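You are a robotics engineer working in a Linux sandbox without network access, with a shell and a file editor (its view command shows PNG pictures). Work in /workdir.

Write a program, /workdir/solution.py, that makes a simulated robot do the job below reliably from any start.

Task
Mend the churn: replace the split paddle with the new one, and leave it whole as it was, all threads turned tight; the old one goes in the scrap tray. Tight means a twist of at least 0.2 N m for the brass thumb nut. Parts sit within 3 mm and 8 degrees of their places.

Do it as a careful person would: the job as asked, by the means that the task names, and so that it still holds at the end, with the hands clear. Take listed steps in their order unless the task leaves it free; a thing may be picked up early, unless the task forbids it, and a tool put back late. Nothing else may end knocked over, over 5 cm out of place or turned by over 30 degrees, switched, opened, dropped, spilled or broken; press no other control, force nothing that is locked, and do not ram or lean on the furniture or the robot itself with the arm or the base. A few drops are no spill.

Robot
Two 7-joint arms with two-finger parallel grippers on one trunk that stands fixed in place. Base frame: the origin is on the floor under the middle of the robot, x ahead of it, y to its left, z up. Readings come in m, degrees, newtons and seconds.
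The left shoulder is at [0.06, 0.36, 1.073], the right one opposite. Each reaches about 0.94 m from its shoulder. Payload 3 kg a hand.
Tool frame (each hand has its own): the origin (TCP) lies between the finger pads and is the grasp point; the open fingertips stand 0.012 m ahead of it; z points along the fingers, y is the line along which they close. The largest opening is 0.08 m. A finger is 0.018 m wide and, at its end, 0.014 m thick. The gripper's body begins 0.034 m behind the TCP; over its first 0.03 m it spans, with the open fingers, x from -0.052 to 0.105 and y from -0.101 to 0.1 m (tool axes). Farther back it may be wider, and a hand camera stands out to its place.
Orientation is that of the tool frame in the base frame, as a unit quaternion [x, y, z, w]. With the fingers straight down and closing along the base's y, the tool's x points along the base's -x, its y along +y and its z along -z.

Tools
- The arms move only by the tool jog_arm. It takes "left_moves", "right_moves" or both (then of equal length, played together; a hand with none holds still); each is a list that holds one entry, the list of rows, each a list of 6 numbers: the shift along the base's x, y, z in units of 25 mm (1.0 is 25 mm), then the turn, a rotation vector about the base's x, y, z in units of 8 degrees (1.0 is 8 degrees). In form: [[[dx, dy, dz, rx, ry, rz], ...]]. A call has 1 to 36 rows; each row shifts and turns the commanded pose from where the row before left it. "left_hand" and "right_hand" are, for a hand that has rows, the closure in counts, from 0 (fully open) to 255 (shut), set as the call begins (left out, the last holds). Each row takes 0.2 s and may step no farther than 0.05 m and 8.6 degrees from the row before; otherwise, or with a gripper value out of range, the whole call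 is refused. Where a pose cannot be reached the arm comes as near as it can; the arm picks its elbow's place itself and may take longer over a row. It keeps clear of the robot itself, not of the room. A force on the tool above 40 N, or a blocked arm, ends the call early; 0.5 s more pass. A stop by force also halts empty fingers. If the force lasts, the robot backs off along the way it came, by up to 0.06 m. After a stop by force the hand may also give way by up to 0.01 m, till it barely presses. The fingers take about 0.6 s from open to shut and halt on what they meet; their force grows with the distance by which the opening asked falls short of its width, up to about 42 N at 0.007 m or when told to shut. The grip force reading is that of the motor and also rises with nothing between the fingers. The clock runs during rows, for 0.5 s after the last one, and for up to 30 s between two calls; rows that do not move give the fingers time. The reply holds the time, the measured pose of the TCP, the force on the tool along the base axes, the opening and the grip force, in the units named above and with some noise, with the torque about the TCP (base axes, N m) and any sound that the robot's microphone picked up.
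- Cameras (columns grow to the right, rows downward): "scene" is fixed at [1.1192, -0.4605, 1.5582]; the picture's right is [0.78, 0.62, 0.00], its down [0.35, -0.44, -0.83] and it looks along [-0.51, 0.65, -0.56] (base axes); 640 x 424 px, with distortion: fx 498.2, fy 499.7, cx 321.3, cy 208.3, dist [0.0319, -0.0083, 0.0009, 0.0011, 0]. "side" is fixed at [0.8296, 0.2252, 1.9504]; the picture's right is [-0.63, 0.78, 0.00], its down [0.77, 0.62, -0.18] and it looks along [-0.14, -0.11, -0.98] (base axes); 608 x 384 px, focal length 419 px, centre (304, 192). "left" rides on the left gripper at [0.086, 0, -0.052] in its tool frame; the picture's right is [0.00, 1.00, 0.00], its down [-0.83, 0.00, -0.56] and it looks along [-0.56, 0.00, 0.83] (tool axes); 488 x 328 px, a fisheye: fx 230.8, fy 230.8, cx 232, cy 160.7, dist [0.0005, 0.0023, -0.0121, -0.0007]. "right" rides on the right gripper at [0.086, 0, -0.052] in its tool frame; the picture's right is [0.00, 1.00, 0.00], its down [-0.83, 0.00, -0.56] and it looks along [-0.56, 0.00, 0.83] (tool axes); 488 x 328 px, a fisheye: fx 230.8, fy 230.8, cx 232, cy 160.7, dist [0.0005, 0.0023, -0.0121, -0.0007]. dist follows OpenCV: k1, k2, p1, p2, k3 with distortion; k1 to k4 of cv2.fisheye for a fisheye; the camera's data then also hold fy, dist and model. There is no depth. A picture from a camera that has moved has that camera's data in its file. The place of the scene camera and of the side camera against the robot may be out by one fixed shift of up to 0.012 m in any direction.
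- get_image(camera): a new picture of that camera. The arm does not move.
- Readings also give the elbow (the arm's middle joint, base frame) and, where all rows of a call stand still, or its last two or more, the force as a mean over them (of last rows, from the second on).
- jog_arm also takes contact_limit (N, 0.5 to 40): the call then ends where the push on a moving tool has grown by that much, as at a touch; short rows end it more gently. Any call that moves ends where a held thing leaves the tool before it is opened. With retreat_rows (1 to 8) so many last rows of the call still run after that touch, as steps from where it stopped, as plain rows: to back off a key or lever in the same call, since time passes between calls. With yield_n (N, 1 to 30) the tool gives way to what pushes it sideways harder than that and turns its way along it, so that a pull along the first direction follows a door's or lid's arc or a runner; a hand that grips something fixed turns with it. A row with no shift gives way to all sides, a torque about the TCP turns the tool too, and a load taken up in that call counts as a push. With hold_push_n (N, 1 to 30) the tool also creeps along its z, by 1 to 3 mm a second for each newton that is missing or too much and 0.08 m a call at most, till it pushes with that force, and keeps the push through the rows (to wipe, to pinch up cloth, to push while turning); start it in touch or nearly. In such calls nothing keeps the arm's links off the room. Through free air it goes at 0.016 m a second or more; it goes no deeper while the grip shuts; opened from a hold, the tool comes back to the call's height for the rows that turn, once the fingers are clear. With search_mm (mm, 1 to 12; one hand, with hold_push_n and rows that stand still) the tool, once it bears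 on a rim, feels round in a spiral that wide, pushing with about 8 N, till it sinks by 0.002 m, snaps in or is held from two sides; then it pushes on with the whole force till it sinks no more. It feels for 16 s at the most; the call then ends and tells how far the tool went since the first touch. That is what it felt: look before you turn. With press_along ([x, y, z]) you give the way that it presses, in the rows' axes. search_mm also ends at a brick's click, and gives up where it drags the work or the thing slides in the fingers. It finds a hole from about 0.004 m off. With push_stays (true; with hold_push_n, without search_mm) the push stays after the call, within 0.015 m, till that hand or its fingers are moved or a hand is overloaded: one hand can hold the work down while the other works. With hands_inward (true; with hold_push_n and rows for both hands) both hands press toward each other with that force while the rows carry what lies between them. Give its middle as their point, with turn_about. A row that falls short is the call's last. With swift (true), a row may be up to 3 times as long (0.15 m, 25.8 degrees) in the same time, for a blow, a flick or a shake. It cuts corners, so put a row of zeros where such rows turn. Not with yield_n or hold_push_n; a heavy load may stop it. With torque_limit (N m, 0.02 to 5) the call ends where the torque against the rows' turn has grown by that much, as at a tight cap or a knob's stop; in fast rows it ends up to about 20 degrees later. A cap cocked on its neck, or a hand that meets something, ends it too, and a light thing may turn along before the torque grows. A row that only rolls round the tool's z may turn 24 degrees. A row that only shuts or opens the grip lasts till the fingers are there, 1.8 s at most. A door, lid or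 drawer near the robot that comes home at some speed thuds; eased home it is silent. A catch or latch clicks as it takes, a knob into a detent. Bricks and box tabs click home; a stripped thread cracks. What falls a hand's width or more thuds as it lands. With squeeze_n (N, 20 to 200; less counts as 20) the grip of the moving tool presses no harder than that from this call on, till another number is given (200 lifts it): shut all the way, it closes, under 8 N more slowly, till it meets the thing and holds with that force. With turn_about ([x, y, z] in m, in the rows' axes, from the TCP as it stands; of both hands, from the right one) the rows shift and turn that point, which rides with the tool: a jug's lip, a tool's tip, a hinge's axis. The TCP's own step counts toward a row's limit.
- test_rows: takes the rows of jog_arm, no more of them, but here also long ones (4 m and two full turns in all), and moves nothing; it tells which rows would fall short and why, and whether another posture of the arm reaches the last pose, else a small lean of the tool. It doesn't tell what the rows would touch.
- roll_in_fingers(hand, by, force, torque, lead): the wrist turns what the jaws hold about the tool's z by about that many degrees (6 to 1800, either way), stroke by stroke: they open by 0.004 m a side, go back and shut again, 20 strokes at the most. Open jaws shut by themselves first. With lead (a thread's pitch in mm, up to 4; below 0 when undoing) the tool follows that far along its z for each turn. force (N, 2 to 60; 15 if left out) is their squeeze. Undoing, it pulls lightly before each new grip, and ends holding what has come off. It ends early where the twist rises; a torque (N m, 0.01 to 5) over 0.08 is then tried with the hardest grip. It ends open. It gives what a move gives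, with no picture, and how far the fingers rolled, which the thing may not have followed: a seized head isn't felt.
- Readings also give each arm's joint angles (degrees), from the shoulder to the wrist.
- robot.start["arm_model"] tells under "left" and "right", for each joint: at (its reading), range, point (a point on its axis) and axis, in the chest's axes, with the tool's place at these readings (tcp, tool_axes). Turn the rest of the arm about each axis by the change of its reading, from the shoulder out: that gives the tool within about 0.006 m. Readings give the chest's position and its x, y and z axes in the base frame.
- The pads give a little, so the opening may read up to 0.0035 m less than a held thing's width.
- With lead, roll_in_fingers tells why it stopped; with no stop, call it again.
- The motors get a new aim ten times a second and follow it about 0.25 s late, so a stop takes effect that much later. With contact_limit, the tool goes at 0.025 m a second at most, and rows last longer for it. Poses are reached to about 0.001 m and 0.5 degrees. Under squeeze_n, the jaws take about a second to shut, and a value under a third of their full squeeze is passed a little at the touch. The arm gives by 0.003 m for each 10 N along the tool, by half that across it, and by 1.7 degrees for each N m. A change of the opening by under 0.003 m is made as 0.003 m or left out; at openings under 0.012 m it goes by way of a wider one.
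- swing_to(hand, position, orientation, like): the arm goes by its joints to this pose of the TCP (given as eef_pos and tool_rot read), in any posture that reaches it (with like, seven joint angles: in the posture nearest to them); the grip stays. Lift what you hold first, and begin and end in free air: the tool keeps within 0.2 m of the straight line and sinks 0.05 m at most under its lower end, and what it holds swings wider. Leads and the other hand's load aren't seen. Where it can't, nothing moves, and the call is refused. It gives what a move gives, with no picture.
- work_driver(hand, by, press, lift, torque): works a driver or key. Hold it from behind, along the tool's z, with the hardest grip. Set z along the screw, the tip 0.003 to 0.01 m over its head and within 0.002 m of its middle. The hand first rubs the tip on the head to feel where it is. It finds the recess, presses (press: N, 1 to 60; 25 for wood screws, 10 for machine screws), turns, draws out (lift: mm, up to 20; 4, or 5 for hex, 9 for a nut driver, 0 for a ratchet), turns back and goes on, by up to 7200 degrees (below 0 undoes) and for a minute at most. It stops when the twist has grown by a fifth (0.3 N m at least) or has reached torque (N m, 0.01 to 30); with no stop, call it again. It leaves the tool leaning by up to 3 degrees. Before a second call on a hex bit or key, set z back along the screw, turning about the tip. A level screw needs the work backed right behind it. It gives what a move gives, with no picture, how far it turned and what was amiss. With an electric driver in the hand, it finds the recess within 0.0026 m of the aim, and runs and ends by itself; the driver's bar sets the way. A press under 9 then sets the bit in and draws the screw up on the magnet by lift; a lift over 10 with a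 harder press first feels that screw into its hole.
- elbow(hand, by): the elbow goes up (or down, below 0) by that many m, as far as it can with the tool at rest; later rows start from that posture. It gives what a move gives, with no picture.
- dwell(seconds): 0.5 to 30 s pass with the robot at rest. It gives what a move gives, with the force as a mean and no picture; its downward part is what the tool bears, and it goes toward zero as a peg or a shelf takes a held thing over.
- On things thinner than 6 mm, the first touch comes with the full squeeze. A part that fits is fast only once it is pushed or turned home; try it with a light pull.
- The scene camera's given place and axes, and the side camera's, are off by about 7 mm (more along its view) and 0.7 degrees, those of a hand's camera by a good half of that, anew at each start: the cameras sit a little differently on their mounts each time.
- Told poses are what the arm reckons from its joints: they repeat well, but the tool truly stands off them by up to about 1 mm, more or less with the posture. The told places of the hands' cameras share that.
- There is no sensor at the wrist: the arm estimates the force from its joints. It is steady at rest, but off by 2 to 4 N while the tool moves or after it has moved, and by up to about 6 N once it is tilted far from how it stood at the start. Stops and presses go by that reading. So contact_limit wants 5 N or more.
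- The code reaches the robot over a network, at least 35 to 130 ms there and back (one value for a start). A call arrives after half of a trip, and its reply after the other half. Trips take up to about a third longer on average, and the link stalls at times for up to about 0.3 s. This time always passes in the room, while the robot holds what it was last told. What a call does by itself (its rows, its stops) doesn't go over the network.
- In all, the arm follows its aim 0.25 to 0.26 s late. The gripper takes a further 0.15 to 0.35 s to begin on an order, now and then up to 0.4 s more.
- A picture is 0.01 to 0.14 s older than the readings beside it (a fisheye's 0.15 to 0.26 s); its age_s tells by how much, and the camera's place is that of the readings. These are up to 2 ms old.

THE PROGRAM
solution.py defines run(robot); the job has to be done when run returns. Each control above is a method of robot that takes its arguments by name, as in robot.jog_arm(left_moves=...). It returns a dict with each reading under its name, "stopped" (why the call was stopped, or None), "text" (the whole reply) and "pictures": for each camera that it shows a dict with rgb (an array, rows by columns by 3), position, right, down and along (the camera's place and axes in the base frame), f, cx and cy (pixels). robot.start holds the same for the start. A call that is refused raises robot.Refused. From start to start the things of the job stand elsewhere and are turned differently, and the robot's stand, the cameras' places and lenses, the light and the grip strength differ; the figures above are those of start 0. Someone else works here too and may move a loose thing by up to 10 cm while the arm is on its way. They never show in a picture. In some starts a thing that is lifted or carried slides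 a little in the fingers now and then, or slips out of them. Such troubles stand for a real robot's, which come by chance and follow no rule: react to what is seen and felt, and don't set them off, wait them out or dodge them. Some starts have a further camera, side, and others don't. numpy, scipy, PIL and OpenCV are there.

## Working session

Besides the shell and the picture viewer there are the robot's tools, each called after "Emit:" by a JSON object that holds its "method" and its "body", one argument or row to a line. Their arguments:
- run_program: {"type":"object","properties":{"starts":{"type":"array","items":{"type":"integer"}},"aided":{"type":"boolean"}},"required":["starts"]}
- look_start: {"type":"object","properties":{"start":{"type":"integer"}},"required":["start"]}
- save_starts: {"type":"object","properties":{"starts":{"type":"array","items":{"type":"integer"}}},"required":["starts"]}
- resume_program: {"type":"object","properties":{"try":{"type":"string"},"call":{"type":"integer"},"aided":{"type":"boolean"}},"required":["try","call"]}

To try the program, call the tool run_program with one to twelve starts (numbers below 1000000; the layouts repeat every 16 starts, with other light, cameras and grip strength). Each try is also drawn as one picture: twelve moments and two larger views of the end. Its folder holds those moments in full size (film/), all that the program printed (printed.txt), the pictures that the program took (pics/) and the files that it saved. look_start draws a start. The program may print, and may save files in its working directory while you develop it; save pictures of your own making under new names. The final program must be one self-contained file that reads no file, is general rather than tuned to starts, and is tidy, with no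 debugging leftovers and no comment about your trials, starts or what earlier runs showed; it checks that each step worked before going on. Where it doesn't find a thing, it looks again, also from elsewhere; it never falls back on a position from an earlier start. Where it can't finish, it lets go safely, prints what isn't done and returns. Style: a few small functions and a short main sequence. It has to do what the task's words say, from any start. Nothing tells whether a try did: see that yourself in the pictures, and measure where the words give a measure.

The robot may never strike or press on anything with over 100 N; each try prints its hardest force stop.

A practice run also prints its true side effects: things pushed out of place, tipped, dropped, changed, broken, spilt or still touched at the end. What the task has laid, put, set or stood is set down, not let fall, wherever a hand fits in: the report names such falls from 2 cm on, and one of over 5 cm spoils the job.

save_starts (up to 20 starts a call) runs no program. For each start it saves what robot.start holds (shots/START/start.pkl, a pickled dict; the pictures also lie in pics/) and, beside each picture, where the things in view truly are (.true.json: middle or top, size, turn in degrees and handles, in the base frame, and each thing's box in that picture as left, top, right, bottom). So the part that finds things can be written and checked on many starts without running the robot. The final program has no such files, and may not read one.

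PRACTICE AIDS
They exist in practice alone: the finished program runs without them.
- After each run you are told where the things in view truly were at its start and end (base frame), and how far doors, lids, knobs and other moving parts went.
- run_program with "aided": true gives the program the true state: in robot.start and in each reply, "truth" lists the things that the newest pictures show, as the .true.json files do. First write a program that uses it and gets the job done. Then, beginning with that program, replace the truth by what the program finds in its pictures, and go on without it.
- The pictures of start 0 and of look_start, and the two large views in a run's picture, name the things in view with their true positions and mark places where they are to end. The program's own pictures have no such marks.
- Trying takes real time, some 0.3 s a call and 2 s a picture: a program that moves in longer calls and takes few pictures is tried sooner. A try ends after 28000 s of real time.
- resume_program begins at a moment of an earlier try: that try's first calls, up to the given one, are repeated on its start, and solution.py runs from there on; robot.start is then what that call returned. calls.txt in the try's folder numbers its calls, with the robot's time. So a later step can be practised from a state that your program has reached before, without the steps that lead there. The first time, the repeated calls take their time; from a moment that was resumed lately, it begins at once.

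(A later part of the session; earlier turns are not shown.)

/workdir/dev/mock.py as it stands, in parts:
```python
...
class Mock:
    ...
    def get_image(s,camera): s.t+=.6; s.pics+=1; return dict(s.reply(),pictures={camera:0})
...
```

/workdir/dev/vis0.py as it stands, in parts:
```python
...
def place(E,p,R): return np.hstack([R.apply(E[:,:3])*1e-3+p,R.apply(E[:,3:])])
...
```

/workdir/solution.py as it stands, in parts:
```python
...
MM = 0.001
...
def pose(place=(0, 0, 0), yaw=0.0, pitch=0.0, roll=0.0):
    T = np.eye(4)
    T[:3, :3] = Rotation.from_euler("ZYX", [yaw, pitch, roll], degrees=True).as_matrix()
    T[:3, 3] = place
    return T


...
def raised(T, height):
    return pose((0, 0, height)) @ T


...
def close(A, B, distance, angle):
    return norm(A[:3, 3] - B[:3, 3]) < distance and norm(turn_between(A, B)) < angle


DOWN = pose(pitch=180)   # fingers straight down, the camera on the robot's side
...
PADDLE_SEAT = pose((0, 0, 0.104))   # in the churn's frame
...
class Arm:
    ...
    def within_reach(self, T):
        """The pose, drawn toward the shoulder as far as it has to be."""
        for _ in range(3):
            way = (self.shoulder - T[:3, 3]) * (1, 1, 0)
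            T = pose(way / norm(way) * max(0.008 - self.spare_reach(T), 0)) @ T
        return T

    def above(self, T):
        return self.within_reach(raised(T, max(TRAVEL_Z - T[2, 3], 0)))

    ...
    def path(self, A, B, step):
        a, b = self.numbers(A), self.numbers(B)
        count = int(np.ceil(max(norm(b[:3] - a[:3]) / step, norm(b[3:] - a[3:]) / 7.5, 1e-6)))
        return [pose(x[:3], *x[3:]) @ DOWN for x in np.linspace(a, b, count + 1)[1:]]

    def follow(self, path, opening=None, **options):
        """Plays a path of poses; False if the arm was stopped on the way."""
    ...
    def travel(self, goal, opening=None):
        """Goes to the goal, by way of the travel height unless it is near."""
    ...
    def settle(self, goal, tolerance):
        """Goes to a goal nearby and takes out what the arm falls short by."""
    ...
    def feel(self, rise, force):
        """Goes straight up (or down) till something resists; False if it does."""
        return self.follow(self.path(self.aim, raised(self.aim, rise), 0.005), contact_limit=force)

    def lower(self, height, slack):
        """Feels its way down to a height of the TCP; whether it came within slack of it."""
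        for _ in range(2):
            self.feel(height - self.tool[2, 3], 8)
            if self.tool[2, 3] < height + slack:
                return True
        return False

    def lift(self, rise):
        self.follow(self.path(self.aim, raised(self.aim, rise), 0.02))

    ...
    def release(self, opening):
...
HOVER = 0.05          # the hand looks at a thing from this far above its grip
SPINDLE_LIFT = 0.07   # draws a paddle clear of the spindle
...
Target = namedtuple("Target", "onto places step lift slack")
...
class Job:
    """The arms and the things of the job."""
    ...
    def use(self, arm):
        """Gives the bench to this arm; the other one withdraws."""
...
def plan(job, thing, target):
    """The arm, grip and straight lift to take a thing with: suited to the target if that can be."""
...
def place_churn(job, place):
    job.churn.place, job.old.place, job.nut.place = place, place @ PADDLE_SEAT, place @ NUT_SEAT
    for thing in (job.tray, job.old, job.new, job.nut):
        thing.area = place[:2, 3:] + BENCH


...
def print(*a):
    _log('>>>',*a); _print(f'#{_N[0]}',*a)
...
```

View /workdir/runs/016_start20/film.png

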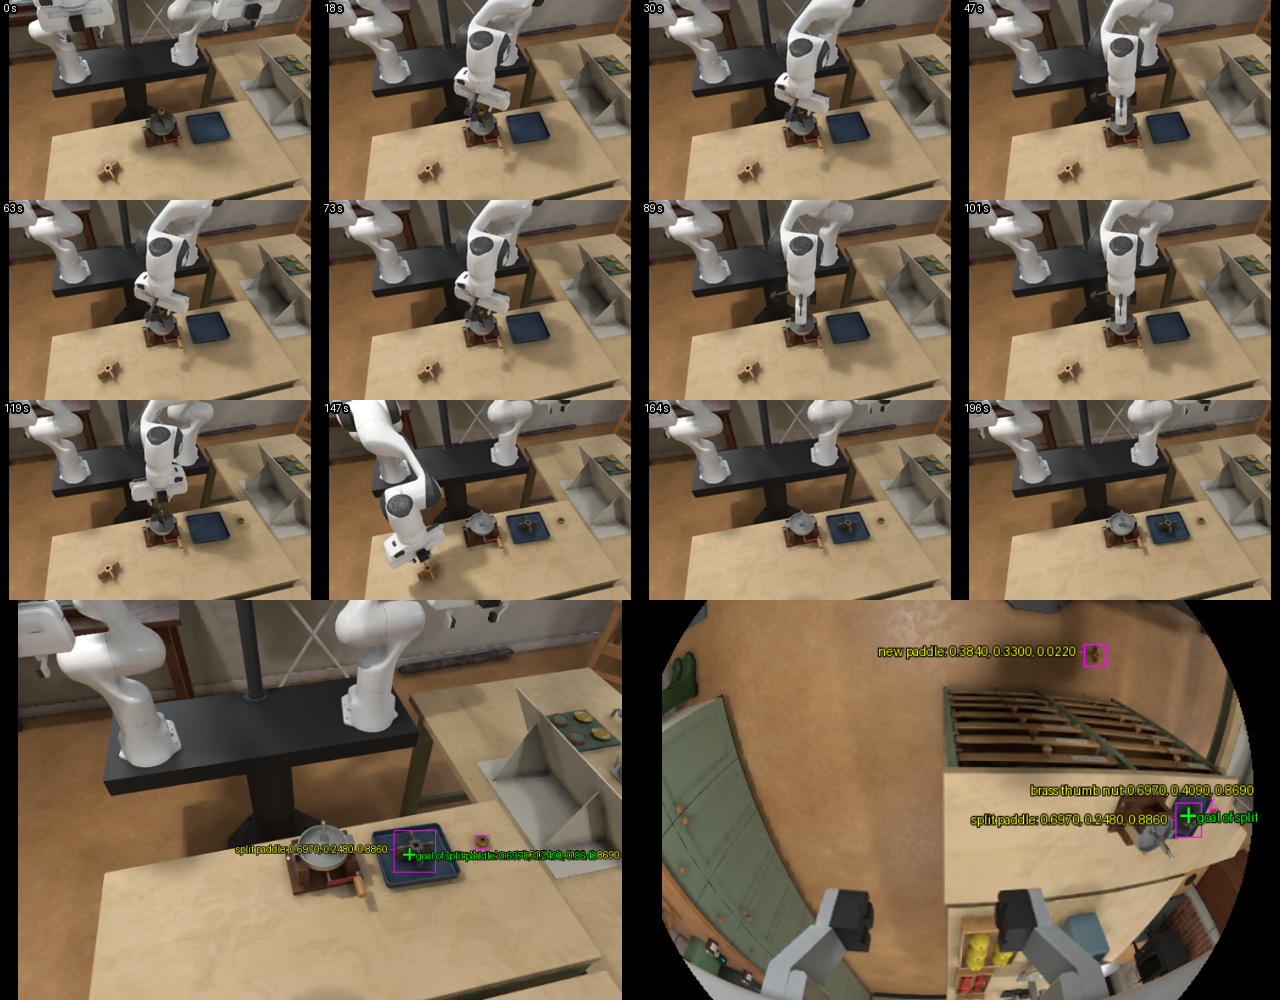

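```bash
cd /workdir && for s in 24; do echo ==== $s; grep -n -B6 -A8 "slipped" runs/016_start$s/log.txt | cut -c1-300; done;  echo ==== 21; grep -n -B8 -A40 "slipped" runs/016_start21/log.txt | cut -c1-260;  echo ==== 14; grep -n -B6 -A5 "slipped" runs/015_start14/log.txt | cut -c1-300
```

```text
==== 24
118-#81 t149.9 L jog_ n1 d[1.6,0.3,-0.2,0.0,-0.0,0.4] {} -> [801.9,149.3,940.9,-153.8,0.1,-0.1] F[1.2,0.5,1.1] T[-0.06,0.0,0.07] w0.0459 g0.0 q7 -131.7 
119-#82 t150.7 L jog_ n1 d[-0.1,-0.6,0.7,-0.1,0.1,0.1] {} -> [801.3,148.5,942.8,-153.8,0.2,-0.1] F[1.5,1.1,0.6] T[-0.11,0.04,0.08] w0.0459 g0.1 q7 -131.6 
120-#83 t153.5 L jog_ n11 d[0.0,0.0,-50.9,0.0,0.0,0.0] {'contact_limit': 8} -> [801.7,148.9,891.9,-153.8,0.2,-0.1] F[1.7,-0.3,1.6] T[-0.06,0.11,0.16] w0.0459 g0.0 q7 -131.2 
121-#84 t154.7 L jog_ n1 d[0.0,0.0,0.0,0.0,0.0,0.0] {'left_hand': 255} -> [801.7,148.9,891.9,-153.8,0.2,0.1] F[1.5,-0.3,1.5] T[-0.06,0.1,0.16] w0.0059 g42.8 q7 -131.2 
122-#85 t157.6 L jog_ n11 d[0.0,0.0,50.0,0.0,0.0,0.0] {'contact_limit': 15} -> [801.8,148.8,942.0,-153.8,0.2,-0.1] F[0.6,-2.5,-1.1] T[0.23,-0.01,0.04] w0.0059 g42.3 q7 -131.6 
123-#86 t159.1 L jog_ n27 d[-202.8,52.0,124.8,0.1,0.1,153.6] {} -> [798.5,149.6,1039.6,-153.8,0.2,-0.1] F[-0.1,-1.1,-0.3] T[0.16,0.0,0.04] w0.0 g32.7 q7 -132.7 STOP stopped in row 3 (left hand): the held thing left the tool; the commanded pose is now the measured one
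124:>>> the new paddle slipped out of the fingers; looking for it
125-#87 t160.6 L jog_ n1 d[0.0,0.0,0.0,0.0,0.0,0.0] {'left_hand': 0} -> [798.5,149.6,1039.6,-153.8,0.2,-0.1] F[-0.1,-1.1,-0.2] T[0.16,-0.01,0.05] w0.0795 g0.0 q7 -132.7 
126-#88 t160.6 L get_ n0 d[0.0,0.0,0.0,0.0,0.0,0.0] {'camera': 'left'} -> [798.5,149.6,1039.6,-153.8,0.2,-0.1] F[-0.1,-1.1,-0.2] T[0.16,-0.01,0.05] w0.0795 g0.0 q7 -132.7 
127-      truth {'new paddle': ([0.828, 0.161, 0.882], -144.0, 0), 'thumb nut': ([0.628, 0.019, 0.869], 7.0, 0), 'split paddle': ([0.648, 0.384, 0.886], -80.0, 0), 'scrap tray': ([0.65, 0.384, 0.871], -80.0, 0)}
128-      find new paddle: [828.2, 160.6, 859.1, 35.7, 0.0, 0.0] support 0.74 cpu 0.7
129-#89 t168.8 L jog_ n34 d[4.6,-7.1,-98.5,-0.1,-0.1,189.5] {'left_hand': 108} -> [802.8,142.8,940.4,35.5,0.0,-0.1] F[0.5,-0.4,0.7] T[-0.11,-0.03,0.04] w0.0466 g0.1 q7 50.1 
130-#90 t168.8 L get_ n0 d[0.0,0.0,0.0,0.0,0.0,0.0] {'camera': 'left'} -> [802.8,142.8,940.4,35.5,0.0,-0.1] F[0.5,-0.4,0.7] T[-0.11,-0.03,0.04] w0.0466 g0.1 q7 50.1 
131-      truth {'new paddle': ([0.752, 0.138, 0.882], -139.0, 0), 'thumb nut': ([0.628, 0.019, 0.869], 7.0, 0), 'split paddle': ([0.648, 0.384, 0.886], -80.0, 0), 'scrap tray': ([0.65, 0.384, 0.871], -80.0, 0)}
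132-      find_near new paddle: [830.8, 148.1, 858.8, 43.9, 0.0, 0.0] support 0.04 cpu 0.1
==== 21
89-#66 t114.1 L jog_ n13 d[-10.6,-156.7,120.2,0.1,-0.0,29.8] {'left_hand': 108} -> [648.9,50.1,1048.1,-0.5,0.2,0.1] F[-0.6,-0.5,-0.5] T[0.15,0.14,0.09] w0.0464 g0.1 q7 28.5 
90-#67 t114.1 L get_ n0 d[0.0,0.0,0.0,0.0,0.0,0.0] {'camera': 'left'} -> [648.9,50.1,1048.1,-0.5,0.2,0.1] F[-0.6,-0.5,-0.5] T[0.15,0.14,0.09] w0.0464 g0.1 q7 28.5 
91-      truth {'new paddle': ([0.67, -0.081, 0.882], 50.0, 0), 'thumb nut': ([0.659, 0.207, 0.869], -4.0, 0), 'split paddle': ([0.68, 0.05, 0.986], -90.0, 0), 'scrap tray': ([0.761, 0.342, 0.871], -101.0, 0)}
92-      find_near split paddle: [680.6, 49.8, 965.5, -0.4, 0.0, 0.0] support 0.81 cpu 0.1
93-#68 t115.0 L jog_ n1 d[0.4,-0.2,-0.6,0.0,0.0,-0.0] {} -> [648.8,50.2,1048.3,-0.5,0.2,0.1] F[-0.7,-0.5,-0.5] T[0.15,0.13,0.09] w0.0464 g0.1 q7 28.5 
94-#69 t117.7 L jog_ n11 d[0.0,0.0,-50.8,0.0,0.0,0.0] {'contact_limit': 8} -> [649.4,50.1,997.4,-0.5,0.2,0.1] F[0.7,-0.4,-1.5] T[0.1,0.23,0.12] w0.0464 g0.1 q7 28.7 
95-#70 t119.1 L jog_ n1 d[0.0,0.0,0.0,0.0,0.0,0.0] {'left_hand': 255} -> [649.4,50.0,997.5,-0.5,0.2,0.1] F[0.3,-1.0,-1.6] T[0.14,0.18,0.1] w0.0061 g36.2 q7 28.7 
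96-#71 t122.2 L jog_ n15 d[0.0,0.0,70.0,0.0,0.0,0.0] {'contact_limit': 15} -> [648.8,50.7,1059.8,-0.5,0.2,0.1] F[-1.0,0.2,-2.7] T[-0.07,0.02,-0.01] w0.0 g26.9 q7 28.5 STOP stopped in row 14 (left hand): the held thing left the tool; the commanded pose is now t
97:>>> the split paddle slipped out of the fingers; looking for it
98-#72 t123.5 L jog_ n1 d[0.0,0.0,0.0,0.0,0.0,0.0] {'left_hand': 0} -> [648.8,50.7,1059.7,-0.5,0.2,0.1] F[-1.0,0.3,-2.9] T[-0.08,0.03,-0.01] w0.08 g0.1 q7 28.5 
99-#73 t123.5 L get_ n0 d[0.0,0.0,0.0,0.0,0.0,0.0] {'camera': 'left'} -> [648.8,50.7,1059.7,-0.5,0.2,0.1] F[-1.0,0.3,-2.9] T[-0.08,0.03,-0.01] w0.08 g0.1 q7 28.5 
100-      truth {'new paddle': ([0.67, -0.081, 0.882], 50.0, 0), 'thumb nut': ([0.659, 0.207, 0.869], -4.0, 0), 'split paddle': ([0.68, 0.05, 0.986], -90.0, 0), 'scrap tray': ([0.761, 0.342, 0.871], -101.0, 0)}
101-      find split paddle: [803.8, 41.0, 858.5, -4.2, 0.0, 0.0] support 0.38 cpu 0.8
102-#74 t127.0 L jog_ n10 d[-128.8,99.3,160.2,-0.1,-0.2,0.5] {'left_hand': 0} -> [519.8,150.1,1220.0,0.0,0.0,0.0] F[0.3,-1.2,-1.5] T[0.29,0.04,0.06] w0.08 g0.1 q7 23.9 
103-#75 t127.0 L get_ n0 d[0.0,0.0,0.0,0.0,0.0,0.0] {'camera': 'left'} -> [519.8,150.1,1220.0,0.0,0.0,0.0] F[0.3,-1.2,-1.5] T[0.29,0.04,0.06] w0.08 g0.1 q7 23.9 
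104-      truth {'new paddle': ([0.67, -0.081, 0.882], 50.0, 0), 'thumb nut': ([0.659, 0.207, 0.869], -4.0, 0), 'split paddle': ([0.68, 0.05, 0.986], -90.0, 0), 'scrap tray': ([0.761, 0.342, 0.864], -101.0, None)}
105-      find split paddle: [777.3, 2.7, 860.4, -6.0, 0.0, 0.0] support 0.48 cpu 0.8
106-#76 t130.4 L jog_ n10 d[30.0,-230.0,0.0,0.0,0.0,0.0] {'left_hand': 0} -> [549.8,-80.5,1220.1,0.0,0.0,0.0] F[0.0,-1.2,-3.1] T[0.14,0.15,0.03] w0.08 g0.0 q7 44.5 
107-#77 t130.4 L get_ n0 d[0.0,0.0,0.0,0.0,0.0,0.0] {'camera': 'left'} -> [549.8,-80.5,1220.1,0.0,0.0,0.0] F[0.0,-1.2,-3.1] T[0.14,0.15,0.03] w0.08 g0.0 q7 44.5 
108-      truth {'new paddle': ([0.67, -0.081, 0.882], 50.0, 0), 'thumb nut': ([0.659, 0.207, 0.869], -4.0, 0), 'split paddle': ([0.68, 0.05, 0.986], -90.0, 0), 'scrap tray': ([0.761, 0.342, 0.864], -101.0, None)}
109-      find split paddle: [788.0, 126.2, 860.7, 36.8, 0.0, 0.0] support 0.44 cpu 0.8
110-#78 t135.5 L jog_ n18 d[-30.0,500.0,0.0,0.0,0.0,0.0] {'left_hand': 0} -> [520.2,419.6,1220.2,-0.1,0.0,-0.0] F[-0.8,-0.4,-0.9] T[0.1,-0.02,0.04] w0.08 g0.0 q7 -4.3 
111-#79 t135.5 L get_ n0 d[0.0,0.0,0.0,0.0,0.0,0.0] {'camera': 'left'} -> [520.2,419.6,1220.2,-0.1,0.0,-0.0] F[-0.8,-0.4,-0.9] T[0.1,-0.02,0.04] w0.08 g0.0 q7 -4.3 
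112-      truth {'new paddle': ([0.67, -0.081, 0.882], 50.0, 0), 'thumb nut': ([0.659, 0.207, 0.869], -4.0, 0), 'split paddle': ([0.68, 0.05, 0.986], -90.0, 0), 'scrap tray': ([0.761, 0.342, 0.871], -101.0, 0)}
113-      find split paddle: [799.8, -124.2, 859.3, 42.5, 0.0, 0.0] support 0.53 cpu 0.7
114-#80 t139.0 L jog_ n11 d[160.0,-220.0,0.0,0.0,0.0,0.0] {'left_hand': 0} -> [680.0,199.1,1220.0,0.0,0.0,0.0] F[0.6,0.7,-1.7] T[-0.02,0.16,0.04] w0.08 g0.1 q7 14.4 
115-#81 t139.0 L get_ n0 d[0.0,0.0,0.0,0.0,0.0,0.0] {'camera': 'left'} -> [680.0,199.1,1220.0,0.0,0.0,0.0] F[0.6,0.7,-1.7] T[-0.02,0.16,0.04] w0.08 g0.1 q7 14.4 
116-      truth {'new paddle': ([0.67, -0.081, 0.882], 50.0, 0), 'thumb nut': ([0.659, 0.207, 0.869], -4.0, 0), 'split paddle': ([0.68, 0.05, 0.986], -90.0, 0), 'scrap tray': ([0.761, 0.342, 0.871], -101.0, 0)}
117-      find split paddle: [632.1, 83.2, 859.6, -0.6, 0.0, 0.0] support 0.26 cpu 0.7
118-#82 t142.9 L jog_ n13 d[-260.0,220.0,30.0,0.0,0.0,0.0] {} -> [420.0,419.1,1249.5,0.0,0.0,0.0] F[-1.0,-0.6,-2.4] T[0.08,0.02,0.08] w0.08 g0.1 q7 -1.6 
119-#83 t145.3 R jog_ n9 d[100.0,170.0,-30.0,0.0,0.0,0.0] {'right_hand': 0} -> [520.1,-249.2,1219.2,-0.0,0.0,-0.1] F[-0.6,0.5,1.3] T[-0.06,0.14,-0.12] w0.08 g0.0 q7 13.4 
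120-#84 t145.3 R get_ n0 d[0.0,0.0,0.0,0.0,0.0,0.0] {'camera': 'right'} -> [520.1,-249.2,1219.2,-0.0,0.0,-0.1] F[-0.6,0.5,1.3] T[-0.06,0.14,-0.12] w0.08 g0.0 q7 13.4 
121-      truth {'new paddle': ([0.67, -0.081, 0.882], 50.0, 0), 'thumb nut': ([0.659, 0.207, 0.869], -4.0, 0), 'split paddle': ([0.68, 0.05, 0.986], -90.0, 0), 'scrap tray': ([0.761, 0.342, 0.864], -101.0, None)}
122-      find split paddle: [777.8, 158.9, 861.3, -5.7, 0.0, 0.0] support 0.56 cpu 0.8
123-#85 t148.6 R jog_ n9 d[-100.0,-170.0,30.0,0.0,0.0,0.0] {} -> [420.1,-420.1,1249.3,0.1,0.0,-0.1] F[-1.2,0.7,0.1] T[-0.02,0.01,0.01] w0.08 g0.1 q7 -2.9 
124-#86 t153.8 L jog_ n21 d[360.9,-230.3,-306.7,-0.0,0.0,-95.7] {'left_hand': 108} -> [781.0,189.9,944.1,-95.7,-0.1,-0.1] F[-1.1,0.3,-2.3] T[0.05,0.05,0.07] w0.0461 g0.0 q7 -85.4 
125-#87 t153.8 L get_ n0 d[0.0,0.0,0.0,0.0,0.0,0.0] {'camera': 'left'} -> [781.0,189.9,944.1,-95.7,-0.1,-0.1] F[-1.1,0.3,-2.3] T[0.05,0.05,0.07] w0.0461 g0.0 q7 -85.4 
126-      truth {'new paddle': ([0.67, -0.081, 0.882], 50.0, 0), 'thumb nut': ([0.659, 0.207, 0.869], -4.0, 0), 'split paddle': ([0.68, 0.05, 0.986], -90.0, 0), 'scrap tray': ([0.761, 0.342, 0.871], -101.0, 0)}
127-      find_near split paddle: [763.9, 173.6, 860.3, -8.9, 0.0, 0.0] support 0.08 cpu 0.1
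128-      find split paddle: [576.6, 86.2, 861.0, -2.0, 0.0, 0.0] support 0.38 cpu 0.8
129-#88 t159.1 L jog_ n19 d[-260.9,-39.7,276.7,-0.0,-0.0,95.7] {'left_hand': 0} -> [519.5,149.4,1221.2,-0.1,-0.1,0.1] F[-1.2,-0.5,-0.9] T[0.12,0.02,0.03] w0.08 g0.0 q7 25.6 
130-#89 t159.1 L get_ n0 d[0.0,0.0,0.0,0.0,0.0,0.0] {'camera': 'left'} -> [519.5,149.4,1221.2,-0.1,-0.1,0.1] F[-1.2,-0.5,-0.9] T[0.12,0.02,0.03] w0.08 g0.0 q7 25.6 
131-      truth {'new paddle': ([0.67, -0.081, 0.882], 50.0, 0), 'thumb nut': ([0.659, 0.207, 0.869], -4.0, 0), 'split paddle': ([0.68, 0.05, 0.986], -90.0, 0), 'scrap tray': ([0.761, 0.342, 0.864], -101.0, None)}
132-      find_near split paddle: [785.4, 141.6, 861.4, 2.9, 0.0, 0.0] support 0.17 cpu 0.1
133-      find split paddle: [781.5, 22.1, 858.8, 77.6, 0.0, 0.0] support 0.49 cpu 0.9
134-#90 t162.8 L jog_ n10 d[30.0,-230.0,0.0,0.0,0.0,0.0] {'left_hand': 0} -> [549.8,-81.1,1221.3,-0.1,-0.1,0.0] F[-0.3,-0.4,-2.9] T[0.09,0.1,0.0] w0.08 g0.0 q7 41.5 
135-#91 t162.8 L get_ n0 d[0.0,0.0,0.0,0.0,0.0,0.0] {'camera': 'left'} -> [549.8,-81.1,1221.3,-0.1,-0.1,0.0] F[-0.3,-0.4,-2.9] T[0.09,0.1,0.0] w0.08 g0.0 q7 41.5 
136-      truth {'new paddle': ([0.67, -0.081, 0.882], 50.0, 0), 'thumb nut': ([0.659, 0.207, 0.869], -4.0, 0), 'split paddle': ([0.68, 0.05, 0.986], -90.0, 0), 'scrap tray': ([0.761, 0.342, 0.864], -101.0, None)}
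137-      find_near split paddle: [767.6, 153.0, 861.1, 10.3, 0.0, 0.0] support 0.29 cpu 0.1
==== 14
120-      truth {'new paddle': ([0.742, -0.201, 0.882], -62.0, 0), 'thumb nut': ([0.618, 0.206, 0.869], -6.0, 0), 'split paddle': ([0.794, 0.231, 0.886], -85.0, 0), 'scrap tray': ([0.794, 0.23, 0.864], -85.0, None)}
121-      find_near new paddle: [742.8, -200.9, 859.8, 28.2, 0.0, 0.0] support 0.83 cpu 0.1
122-#82 t162.2 R jog_ n1 d[-0.5,-0.3,-0.4,0.0,0.0,0.2] {} -> [715.8,-214.9,941.5,28.2,-0.1,0.2] F[0.2,-1.2,-0.7] T[-0.08,0.11,0.02] w0.0461 g0.1 q7 -16.4 
123-#83 t164.9 R jog_ n10 d[0.0,0.0,-49.7,0.0,0.0,0.0] {'contact_limit': 8} -> [715.2,-214.8,891.4,28.2,-0.1,0.2] F[0.4,-1.2,-1.7] T[0.16,-0.02,0.04] w0.0461 g0.0 q7 -17.2 
124-#84 t166.3 R jog_ n1 d[0.0,0.0,0.0,0.0,0.0,0.0] {'right_hand': 255} -> [715.5,-214.9,891.3,28.2,-0.1,0.2] F[0.6,-1.4,-0.9] T[0.1,0.09,0.12] w0.0061 g38.9 q7 -17.2 
125-#85 t168.7 R jog_ n11 d[0.0,0.0,50.0,0.0,0.0,0.0] {'contact_limit': 15} -> [715.7,-215.0,934.4,28.2,-0.1,0.2] F[0.4,-1.6,-3.0] T[0.08,-0.02,-0.16] w0.0 g27.7 q7 -17.0 STOP stopped in row 10 (right hand): the held thing left the tool; the commanded pose is now the measured one
126:>>> the new paddle slipped out of the fingers; looking for it
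127-#86 t170.4 R jog_ n1 d[0.0,0.0,0.0,0.0,0.0,0.0] {'right_hand': 0} -> [715.7,-215.0,934.1,28.2,-0.1,0.2] F[-0.2,-0.5,-2.3] T[0.03,-0.15,-0.08] w0.0795 g0.0 q7 -17.0 
128-#87 t170.4 R get_ n0 d[0.0,0.0,0.0,0.0,0.0,0.0] {'camera': 'right'} -> [715.7,-215.0,934.1,28.2,-0.1,0.2] F[-0.2,-0.5,-2.3] T[0.03,-0.15,-0.08] w0.0795 g0.0 q7 -17.0 
129-      truth {'new paddle': ([0.738, -0.199, 0.882], -50.0, 0), 'thumb nut': ([0.618, 0.206, 0.869], -6.0, 0), 'split paddle': ([0.794, 0.231, 0.886], -85.0, 0), 'scrap tray': ([0.794, 0.23, 0.864], -85.0, None)}
130-      find new paddle: [738.6, -198.0, 860.2, 39.9, 0.0, 0.0] support 0.74 cpu 0.5
131-#88 t172.3 R jog_ n3 d[-0.9,-2.9,7.8,-0.2,-0.1,11.6] {'right_hand': 108} -> [715.0,-218.1,942.3,40.0,0.2,0.2] F[-0.4,-2.1,-0.9] T[0.06,-0.08,-0.1] w0.0456 g0.1 q7 -28.2 
```

```bash
cd /workdir
sed -n 80,92p runs/016_start20/calls.txt | cut -c1-250; cat dev/e6.py | head -60; ls runs/014_start1 runs/014_start1/film
```

```text
80 141.7 s jog_arm
81 146.7 s jog_arm
82 146.8 s get_image
83 147.7 s jog_arm
84 148.5 s jog_arm
85 151.3 s jog_arm
86 152.9 s jog_arm
87 155.6 s jog_arm
88 158.0 s jog_arm
89 159.4 s jog_arm
90 159.4 s get_image
91 164.1 s jog_arm
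92 167.5 s jog_arm
def run(robot):
    L=Arm(robot,'left')
    c=np.array([0.73,0.05,1.0353])
    def allow(): return L.rep.get("left joints allow a turn about the tool's z of")
    L.go(c+[0,0,0.03],down(0)); print(allow(),L.q)
    L.go(c+[0,0,0.02],down(120)); print(allow(),L.q)
    tr(robot,'brass thumb nut')
    for dx,dy in [(0,0),(1.5,0),(0,3),(0,0)]:
        p=c+[dx/1e3,dy/1e3,0.002]
        L.fine(p,down(120)); e=(L.p-p)[:2]*1e3
        L.go(L.cp+[0,0,-0.012],step=0.001,contact_limit=6); L.show(f'touch {dx} {dy} {e}')
        if (dx,dy)==(0,3):
            rep=L.jog([[0]*6]*2,hold_push_n=6,search_mm=4); L.show('search'); extra(rep)
        L.go(L.p+[0,0,0.008],step=0.003,contact_limit=8); L.show('up')
    L.fine(c+[0,0,0.002],down(120))
    L.go(L.cp+[0,0,-0.012],step=0.001,contact_limit=6); L.show('touch')
    for i in range(4):
        rep=L.jog([[0,0,0,0,0,-1.5]]*5,hold_push_n=5); L.show('turn'); extra(rep)
        tr(robot,'brass thumb nut')
    print(allow(),L.q)
    z=L.p[2]
    L.go(L.p+[0,0,0.005],step=0.001,contact_limit=8); L.show('pull')
    L.go([L.p[0],L.p[1],z]); L.show('back')
    for i in range(12):
        L.jog([[0]*6],hand=130); L.show('open')
        z=L.cp[2]
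        d=120-(L.cR*down().inv()).as_rotvec(degrees=True)[2]; n=int(np.ceil(d/23))
        L.jog([[0,0,0,0,0,d/n/8]]*n); L.fine([0.73,0.05,z],down(120),n=1); L.show('back')
        L.jog([[0]*6],hand=255,squeeze_n=30); L.show('shut')
        rep=L.jog([[0,0,-1.25*20/360/25,0,0,-2.5]]*12,torque_limit=0.15); L.show('turn'); extra(rep)
        tr(robot,'brass thumb nut')
        if rep['stopped']: break
    rep=L.jog([[0,0,0,0,0,-0.25]]*20,torque_limit=0.35,squeeze_n=200,hand=255); L.show('tight'); extra(rep)
    tr(robot,'brass thumb nut')
    L.jog([[0]*6],hand=100); L.show('open')
    L.go(L.p+[0,0,0.05])
    tr(robot,'brass thumb nut')
runs/014_start1:
calls.txt
film
film.png
log.txt
pics
printed.txt
solution.py

runs/014_start1/film:
00_0s.png
01_29s.png
02_51s.png
03_68s.png
04_91s.png
05_114s.png
06_150s.png
07_193s.png
08_240s.png
09_286s.png
10_357s.png
11_441s.png
```

```bash
cd /workdir && cat > dev/x1.py <<'EOF'

# ---- experiment: what becomes of a paddle that leaves the fingers
VARIANT='@V@'
def _truth(job,rob):
    for cam in ('scene',):
        rep=rob.get_image(camera=cam)
    d={}
    for t in rep['truth']: d.setdefault(t['name'],t)
    return d
def _c(t): return np.array(t.get('centre') or t['top'])
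def run(robot):
    job=Job(robot); tr=_truth(job,robot)
    place_churn(job,pose((*_c(tr['split paddle'])[:2],.86)))
    job.tray.place=pose((*_c(tr['scrap tray'])[:2],.86),tr['scrap tray']['yaw'])
    th=job.new
    if 'hub' in VARIANT:
        th.grips=[(abs(l)+f/15,pose(yaw=y)@pose((0,0,.032))@pose(pitch=-l)@DOWN) for l in(-14,-7,0,7,14) for f in(0,) for y in(45,135,225,315)]; th.width=.0368
    for rnd in range(2):
        for k in range(3):
            tr=_truth(job,robot); t=tr.get('new paddle')
            if t is None or t['tilt']%180>5 or _c(t)[2]>.89 or _c(t)[2]<.87: print('lies',t and (t['centre'],t['tilt'])); return
            th.place=pose((*_c(t)[:2],.86),t['yaw'])
            try: arm,grip,draw=plan(job,th,Target(job.churn,[PADDLE_SEAT],90,SPINDLE_LIFT,.0025))
            except Trouble as e: print(e); return
            hold=th.place@grip
            if close(arm.tool,raised(hold,HOVER),.012,8): break
            job.use(arm).travel(raised(hold,HOVER),.052)
        arm.settle(raised(hold,HOVER),1.2*MM); arm.lower(hold[2,3],.003)
        arm.follow([arm.aim],opening=0,**({'squeeze_n':20} if 'soft' in VARIANT else {})); arm.load=th; w=arm.opening
        try:
            arm.feel(.05,15)
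            top=arm.above(hold); goal=arm.within_reach(pose((.76,0 if arm.side=='right' else .05,0))@pose(top[:3,3]*(-1,-1,0))@top)
            arm.follow(arm.path(arm.aim,top,.035)+arm.path(top,goal,.035)+arm.path(goal,top,.035))
            t=_truth(job,robot)['new paddle']; print('kept',w,(np.array(t['centre'])-(arm.tool@inv(grip)@pose((0,0,.022)))[:3,3]).round(3),t['tilt'])
            arm.follow(arm.path(arm.aim,raised(hold,.01),.03)); arm.lower(hold[2,3]-.003,.006); arm.release(.052); arm.lift(.05)
            return
        except Slipped:
            at=arm.tool@inv(grip); arm.release(.08); robot.dwell(seconds=1); t=_truth(job,robot).get('new paddle')
            print('SLIP w',w,'foot height %.3f'%(at[2,3]-.86),'->',t and ((np.array(t['centre'])-at[:3,3])[:2].round(3),t['centre'][2],t['tilt']))
            return
EOF
cat > dev/xb.sh <<'EOF'
#!/bin/bash
cd /workdir; cat src/*.py > solution.py; sed "s/@V@/$2/" dev/$1.py >> solution.py; python3 -m py_compile solution.py
EOF
chmod +x dev/xb.sh; dev/xb.sh x1 vane; python3 -c "import mujoco" 2>&1 | tail -1
```

```text
(no output)
```

Emit:
{"method": "run_program", "body": {
  "starts": [14,20,24,26],
  "aided": true
}}

```text
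start 14: the program ran to its end; ended at 22 s after 12 calls; force stops 0; side effects: none; picture: runs/017_start14/film.png
truly, at the start (base frame, m): new paddle middle [0.657, -0.218, 0.882], turned -62.0 degrees; brass thumb nut middle [0.68, 0.05, 1.017], turned -90.0 degrees; split paddle middle [0.68, 0.05, 0.986], turned -90.0 degrees; scrap tray top [0.794, 0.23, 0.864], turned -85.0 degrees
truly, at the end (base frame, m): new paddle middle [0.71, -0.136, 0.893], turned 15.0 degrees; brass thumb nut middle [0.68, 0.05, 1.017], turned -90.0 degrees; split paddle middle [0.68, 0.05, 0.986], turned -90.0 degrees; scrap tray top [0.794, 0.23, 0.864], turned -85.0 degrees; scrap tray middle [0.794, 0.23, 0.871], turned -85.0 degrees; ripening tomato tray middle [0.785, -0.17, 0.723], slid to 0.0 (shut 0.0, open 0.27); produce scale pan middle [1.17, 0.04, 1.048], slid to 0.0 (shut -0.001, open 0.014); keeper tray middle [0.785, 0.27, 0.723], slid to 0.0001 (shut 0.0, open 0.27)
truly, parts that move: ripening tomato tray slides from 0 (shut) to 270 (open) mm: 0 at the start, 0 to 0 on the way, 0 at the end; winter lemon tray slides from 0 (shut) to 270 (open) mm: 0 at the start, 0 to 0 on the way, 0 at the end; early quince tray slides from 0 (shut) to 270 (open) mm: 0 at the start, 0 to 0 on the way, 0 at the end; produce scale pan slides from -1 (shut) to 14 (open) mm: 0 at the start, 0 to 0 on the way, 0 at the end; keeper tray slides from 0 (shut) to 270 (open) mm: 0.1 at the start, 0.1 to 0.1 on the way, 0.1 at the end
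SLIP w 0.0061 foot height 0.188 -> (array([-0.047, -0.124]), 0.893, 90)

start 20: the program ran to its end; ended at 19 s after 12 calls; force stops 0; side effects: none; picture: runs/017_start20/film.png
truly, at the start (base frame, m): new paddle middle [0.802, -0.18, 0.882], turned 114.0 degrees; brass thumb nut middle [0.68, 0.05, 1.017], turned -90.0 degrees; split paddle middle [0.68, 0.05, 0.986], turned -90.0 degrees; scrap tray top [0.697, 0.249, 0.864], turned -93.0 degrees; scrap tray middle [0.697, 0.249, 0.871], turned -93.0 degrees
truly, at the end (base frame, m): new paddle middle [0.831, -0.129, 0.882], turned 110.0 degrees; brass thumb nut middle [0.68, 0.05, 1.017], turned -90.0 degrees; split paddle middle [0.68, 0.05, 0.986], turned -90.0 degrees; scrap tray top [0.697, 0.249, 0.864], turned -93.0 degrees; ripening tomato tray middle [0.785, -0.17, 0.723], slid to 0.0 (shut 0.0, open 0.27); quince middle [1.112, -0.216, 0.904], turned 179.0 degrees; quince middle [1.112, -0.304, 0.904], turned 21.0 degrees
truly, parts that move: ripening tomato tray slides from 0 (shut) to 270 (open) mm: 0 at the start, 0 to 0 on the way, 0 at the end; winter lemon tray slides from 0 (shut) to 270 (open) mm: 0 at the start, 0 to 0 on the way, 0 at the end; early quince tray slides from 0 (shut) to 270 (open) mm: 0 at the start, 0 to 0 on the way, 0 at the end
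SLIP w 0.0059 foot height 0.182 -> (array([0.029, 0.051]), 0.882, 180)

start 24: the program ran to its end; ended at 21 s after 11 calls; force stops 0; side effects: none; picture: runs/017_start24/film.png
truly, at the start (base frame, m): new paddle middle [0.775, 0.135, 0.882], turned -154.0 degrees; brass thumb nut middle [0.63, 0.2, 1.017], turned -90.0 degrees; split paddle middle [0.63, 0.2, 0.986], turned -90.0 degrees; scrap tray top [0.65, 0.384, 0.864], turned -80.0 degrees
truly, at the end (base frame, m): new paddle middle [0.804, 0.132, 0.882], turned -151.0 degrees; brass thumb nut middle [0.63, 0.2, 1.017], turned -90.0 degrees; split paddle middle [0.63, 0.2, 0.986], turned -90.0 degrees; scrap tray top [0.65, 0.384, 0.864], turned -80.0 degrees; ripening tomato tray middle [0.735, -0.02, 0.723], slid to 0.0 (shut 0.0, open 0.27); scrap tray middle [0.65, 0.384, 0.871], turned -80.0 degrees; produce scale middle [1.12, 0.19, 0.94], turned 180.0 degrees; produce scale pan middle [1.12, 0.19, 1.048], slid to 0.0 (shut -0.001, open 0.014); quince middle [1.062, -0.066, 0.904], turned 179.0 degrees; keeper tray middle [0.735, 0.42, 0.723], slid to 0.0001 (shut 0.0, open 0.27); winter lemon tray middle [0.735, -0.02, 0.614], slid to 0.0 (shut 0.0, open 0.27); quince middle [1.062, -0.154, 0.904], turned 21.0 degrees; quince middle [1.15, -0.066, 0.904], turned 162.0 degrees; pippin tray middle [0.735, 0.42, 0.614], slid to 0.0 (shut 0.0, open 0.27); quince tray middle [1.15, -0.11, 0.885], turned -180.0 degrees
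truly, parts that move: ripening tomato tray slides from 0 (shut) to 270 (open) mm: 0 at the start, 0 to 0 on the way, 0 at the end; produce scale pan slides from -1 (shut) to 14 (open) mm: 0 at the start, 0 to 0 on the way, 0 at the end; keeper tray slides from 0 (shut) to 270 (open) mm: 0.1 at the start, 0.1 to 0.1 on the way, 0.1 at the end; winter lemon tray slides from 0 (shut) to 270 (open) mm: 0 at the start, 0 to 0 on the way, 0 at the end; pippin tray slides from 0 (shut) to 270 (open) mm: 0 at the start, 0 to 0 on the way, 0 at the end; early quince tray slides from 0 (shut) to 270 (open) mm: 0 at the start, 0 to 0 on the way, 0 at the end
SLIP w 0.0059 foot height 0.050 -> (array([ 0.028, -0.003]), 0.882, 0)

start 26: the program ran to its end; ended at 23 s after 13 calls; force stops 0; side effects: dasher new on the floor; picture: runs/017_start26/film.png
truly, at the start (base frame, m): new paddle middle [0.711, -0.148, 0.882], turned -116.0 degrees; brass thumb nut middle [0.68, 0.1, 1.017], turned -90.0 degrees; split paddle middle [0.68, 0.1, 0.986], turned -90.0 degrees; scrap tray top [0.822, 0.3, 0.864], turned -72.0 degrees
truly, at the end (base frame, m): new paddle middle [0.512, 0.063, 0.033], turned 150.0 degrees; brass thumb nut middle [0.68, 0.1, 1.017], turned -90.0 degrees; split paddle middle [0.68, 0.1, 0.986], turned -90.0 degrees; scrap tray top [0.822, 0.3, 0.864], turned -72.0 degrees; ripening tomato tray middle [0.785, -0.12, 0.723], slid to 0.0 (shut 0.0, open 0.27)
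truly, parts that move: ripening tomato tray slides from 0 (shut) to 270 (open) mm: 0 at the start, 0 to 0 on the way, 0 at the end; winter lemon tray slides from 0 (shut) to 270 (open) mm: 0 at the start, 0 to 0 on the way, 0 at the end; early quince tray slides from 0 (shut) to 270 (open) mm: 0 at the start, 0 to 0 on the way, 0 at the end
SLIP w 0.006 foot height 0.186 -> (array([-0.2 ,  0.21]), 0.033, 90)
```

```bash
cd /workdir && dev/xb.sh x1 hub
```

```text
(no output)
```

Emit:
{"method": "run_program", "body": {
  "starts": [14,20,24,26],
  "aided": true
}}

```text
start 14: the program ran to its end; ended at 30 s after 16 calls; force stops 0; side effects: none; picture: runs/018_start14/film.png
truly, at the start (base frame, m): new paddle middle [0.657, -0.218, 0.882], turned -62.0 degrees; brass thumb nut middle [0.68, 0.05, 1.017], turned -90.0 degrees; split paddle middle [0.68, 0.05, 0.986], turned -90.0 degrees; scrap tray top [0.794, 0.23, 0.864], turned -85.0 degrees
truly, at the end (base frame, m): new paddle middle [0.638, -0.282, 0.882], turned -65.0 degrees; brass thumb nut middle [0.68, 0.05, 1.017], turned -90.0 degrees; split paddle middle [0.68, 0.05, 0.986], turned -90.0 degrees; scrap tray top [0.794, 0.23, 0.864], turned -85.0 degrees; ripening tomato tray middle [0.785, -0.17, 0.723], slid to 0.0 (shut 0.0, open 0.27); winter lemon tray middle [0.785, -0.17, 0.614], slid to 0.0 (shut 0.0, open 0.27)
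truly, parts that move: ripening tomato tray slides from 0 (shut) to 270 (open) mm: 0 at the start, 0 to 0 on the way, 0 at the end; winter lemon tray slides from 0 (shut) to 270 (open) mm: 0 at the start, 0 to 0 on the way, 0 at the end; early quince tray slides from 0 (shut) to 270 (open) mm: 0 at the start, 0 to 0 on the way, 0 at the end
kept 0.0368 [0.    0.    0.001] 0

start 20: the program ran to its end; ended at 25 s after 15 calls; force stops 0; side effects: none; picture: runs/018_start20/film.png
truly, at the start (base frame, m): new paddle middle [0.802, -0.18, 0.882], turned 114.0 degrees; brass thumb nut middle [0.68, 0.05, 1.017], turned -90.0 degrees; split paddle middle [0.68, 0.05, 0.986], turned -90.0 degrees; scrap tray top [0.697, 0.249, 0.864], turned -93.0 degrees; scrap tray middle [0.697, 0.249, 0.871], turned -93.0 degrees
truly, at the end (base frame, m): new paddle middle [0.802, -0.18, 0.882], turned 114.0 degrees; brass thumb nut middle [0.68, 0.05, 1.017], turned -90.0 degrees; split paddle middle [0.68, 0.05, 0.986], turned -90.0 degrees; scrap tray top [0.697, 0.249, 0.864], turned -93.0 degrees; ripening tomato tray middle [0.785, -0.17, 0.723], slid to 0.0 (shut 0.0, open 0.27); quince middle [1.112, -0.216, 0.904], turned 179.0 degrees; winter lemon tray middle [0.785, -0.17, 0.614], slid to 0.0 (shut 0.0, open 0.27); quince middle [1.112, -0.304, 0.904], turned 21.0 degrees; quince middle [1.2, -0.216, 0.904], turned 162.0 degrees; quince tray middle [1.2, -0.26, 0.885], turned -180.0 degrees; quince middle [1.2, -0.304, 0.904], turned -50.0 degrees; produce scale middle [1.17, 0.04, 0.94], turned 180.0 degrees; early quince tray middle [0.785, -0.17, 0.505], slid to 0.0 (shut 0.0, open 0.27); produce scale pan middle [1.17, 0.04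, 1.048], slid to 0.0 (shut -0.001, open 0.014); scrap tray middle [0.697, 0.249, 0.871], turned -93.0 degrees
truly, parts that move: ripening tomato tray slides from 0 (shut) to 270 (open) mm: 0 at the start, 0 to 0 on the way, 0 at the end; winter lemon tray slides from 0 (shut) to 270 (open) mm: 0 at the start, 0 to 0 on the way, 0 at the end; early quince tray slides from 0 (shut) to 270 (open) mm: 0 at the start, 0 to 0 on the way, 0 at the end; produce scale pan slides from -1 (shut) to 14 (open) mm: 0 at the start, 0 to 0 on the way, 0 at the end
kept 0.0369 [ 0.    -0.     0.001] 0

start 24: the program ran to its end; ended at 25 s after 14 calls; force stops 0; side effects: none; picture: runs/018_start24/film.png
truly, at the start (base frame, m): new paddle middle [0.775, 0.135, 0.882], turned -154.0 degrees; brass thumb nut middle [0.63, 0.2, 1.017], turned -90.0 degrees; split paddle middle [0.63, 0.2, 0.986], turned -90.0 degrees; scrap tray top [0.65, 0.384, 0.864], turned -80.0 degrees
truly, at the end (base frame, m): new paddle middle [0.775, 0.135, 0.882], turned -154.0 degrees; brass thumb nut middle [0.63, 0.2, 1.017], turned -90.0 degrees; split paddle middle [0.63, 0.2, 0.986], turned -90.0 degrees; scrap tray top [0.65, 0.384, 0.864], turned -80.0 degrees; ripening tomato tray middle [0.735, -0.02, 0.723], slid to 0.0 (shut 0.0, open 0.27); scrap tray middle [0.65, 0.384, 0.871], turned -80.0 degrees; produce scale middle [1.12, 0.19, 0.94], turned 180.0 degrees; quince middle [1.062, -0.066, 0.904], turned 179.0 degrees; keeper tray middle [0.735, 0.42, 0.723], slid to 0.0001 (shut 0.0, open 0.27); winter lemon tray middle [0.735, -0.02, 0.614], slid to 0.0 (shut 0.0, open 0.27); produce scale pan middle [1.12, 0.19, 1.048], slid to 0.0 (shut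 -0.001, open 0.014); quince middle [1.062, -0.154, 0.904], turned 21.0 degrees; quince middle [1.15, -0.066, 0.904], turned 162.0 degrees; pippin tray middle [0.735, 0.42, 0.614], slid to 0.0 (shut 0.0, open 0.27)
truly, parts that move: ripening tomato tray slides from 0 (shut) to 270 (open) mm: 0 at the start, 0 to 0 on the way, 0 at the end; keeper tray slides from 0 (shut) to 270 (open) mm: 0.1 at the start, 0.1 to 0.1 on the way, 0.1 at the end; produce scale pan slides from -1 (shut) to 14 (open) mm: 0 at the start, 0 to 0 on the way, 0 at the end; winter lemon tray slides from 0 (shut) to 270 (open) mm: 0 at the start, 0 to 0 on the way, 0 at the end; pippin tray slides from 0 (shut) to 270 (open) mm: 0 at the start, 0 to 0 on the way, 0 at the end; early quince tray slides from 0 (shut) to 270 (open) mm: 0 at the start, 0 to 0 on the way, 0 at the end
kept 0.0366 [0.001 0.001 0.001] 0

start 26: the program ran to its end; ended at 24 s after 14 calls; force stops 0; side effects: none; picture: runs/018_start26/film.png
truly, at the start (base frame, m): new paddle middle [0.711, -0.148, 0.882], turned -116.0 degrees; brass thumb nut middle [0.68, 0.1, 1.017], turned -90.0 degrees; split paddle middle [0.68, 0.1, 0.986], turned -90.0 degrees; scrap tray top [0.822, 0.3, 0.864], turned -72.0 degrees
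truly, at the end (base frame, m): new paddle middle [0.711, -0.147, 0.882], turned -116.0 degrees; brass thumb nut middle [0.68, 0.1, 1.017], turned -90.0 degrees; split paddle middle [0.68, 0.1, 0.986], turned -90.0 degrees; scrap tray top [0.822, 0.3, 0.864], turned -72.0 degrees; ripening tomato tray middle [0.785, -0.12, 0.723], slid to 0.0 (shut 0.0, open 0.27); winter lemon tray middle [0.785, -0.12, 0.614], slid to 0.0 (shut 0.0, open 0.27); quince middle [1.112, -0.166, 0.904], turned 179.0 degrees; quince middle [1.112, -0.254, 0.904], turned 21.0 degrees; early quince tray middle [0.785, -0.12, 0.505], slid to 0.0 (shut 0.0, open 0.27)
truly, parts that move: ripening tomato tray slides from 0 (shut) to 270 (open) mm: 0 at the start, 0 to 0 on the way, 0 at the end; winter lemon tray slides from 0 (shut) to 270 (open) mm: 0 at the start, 0 to 0 on the way, 0 at the end; early quince tray slides from 0 (shut) to 270 (open) mm: 0 at the start, 0 to 0 on the way, 0 at the end
kept 0.0369 [ 0.001 -0.001  0.   ] 0
```

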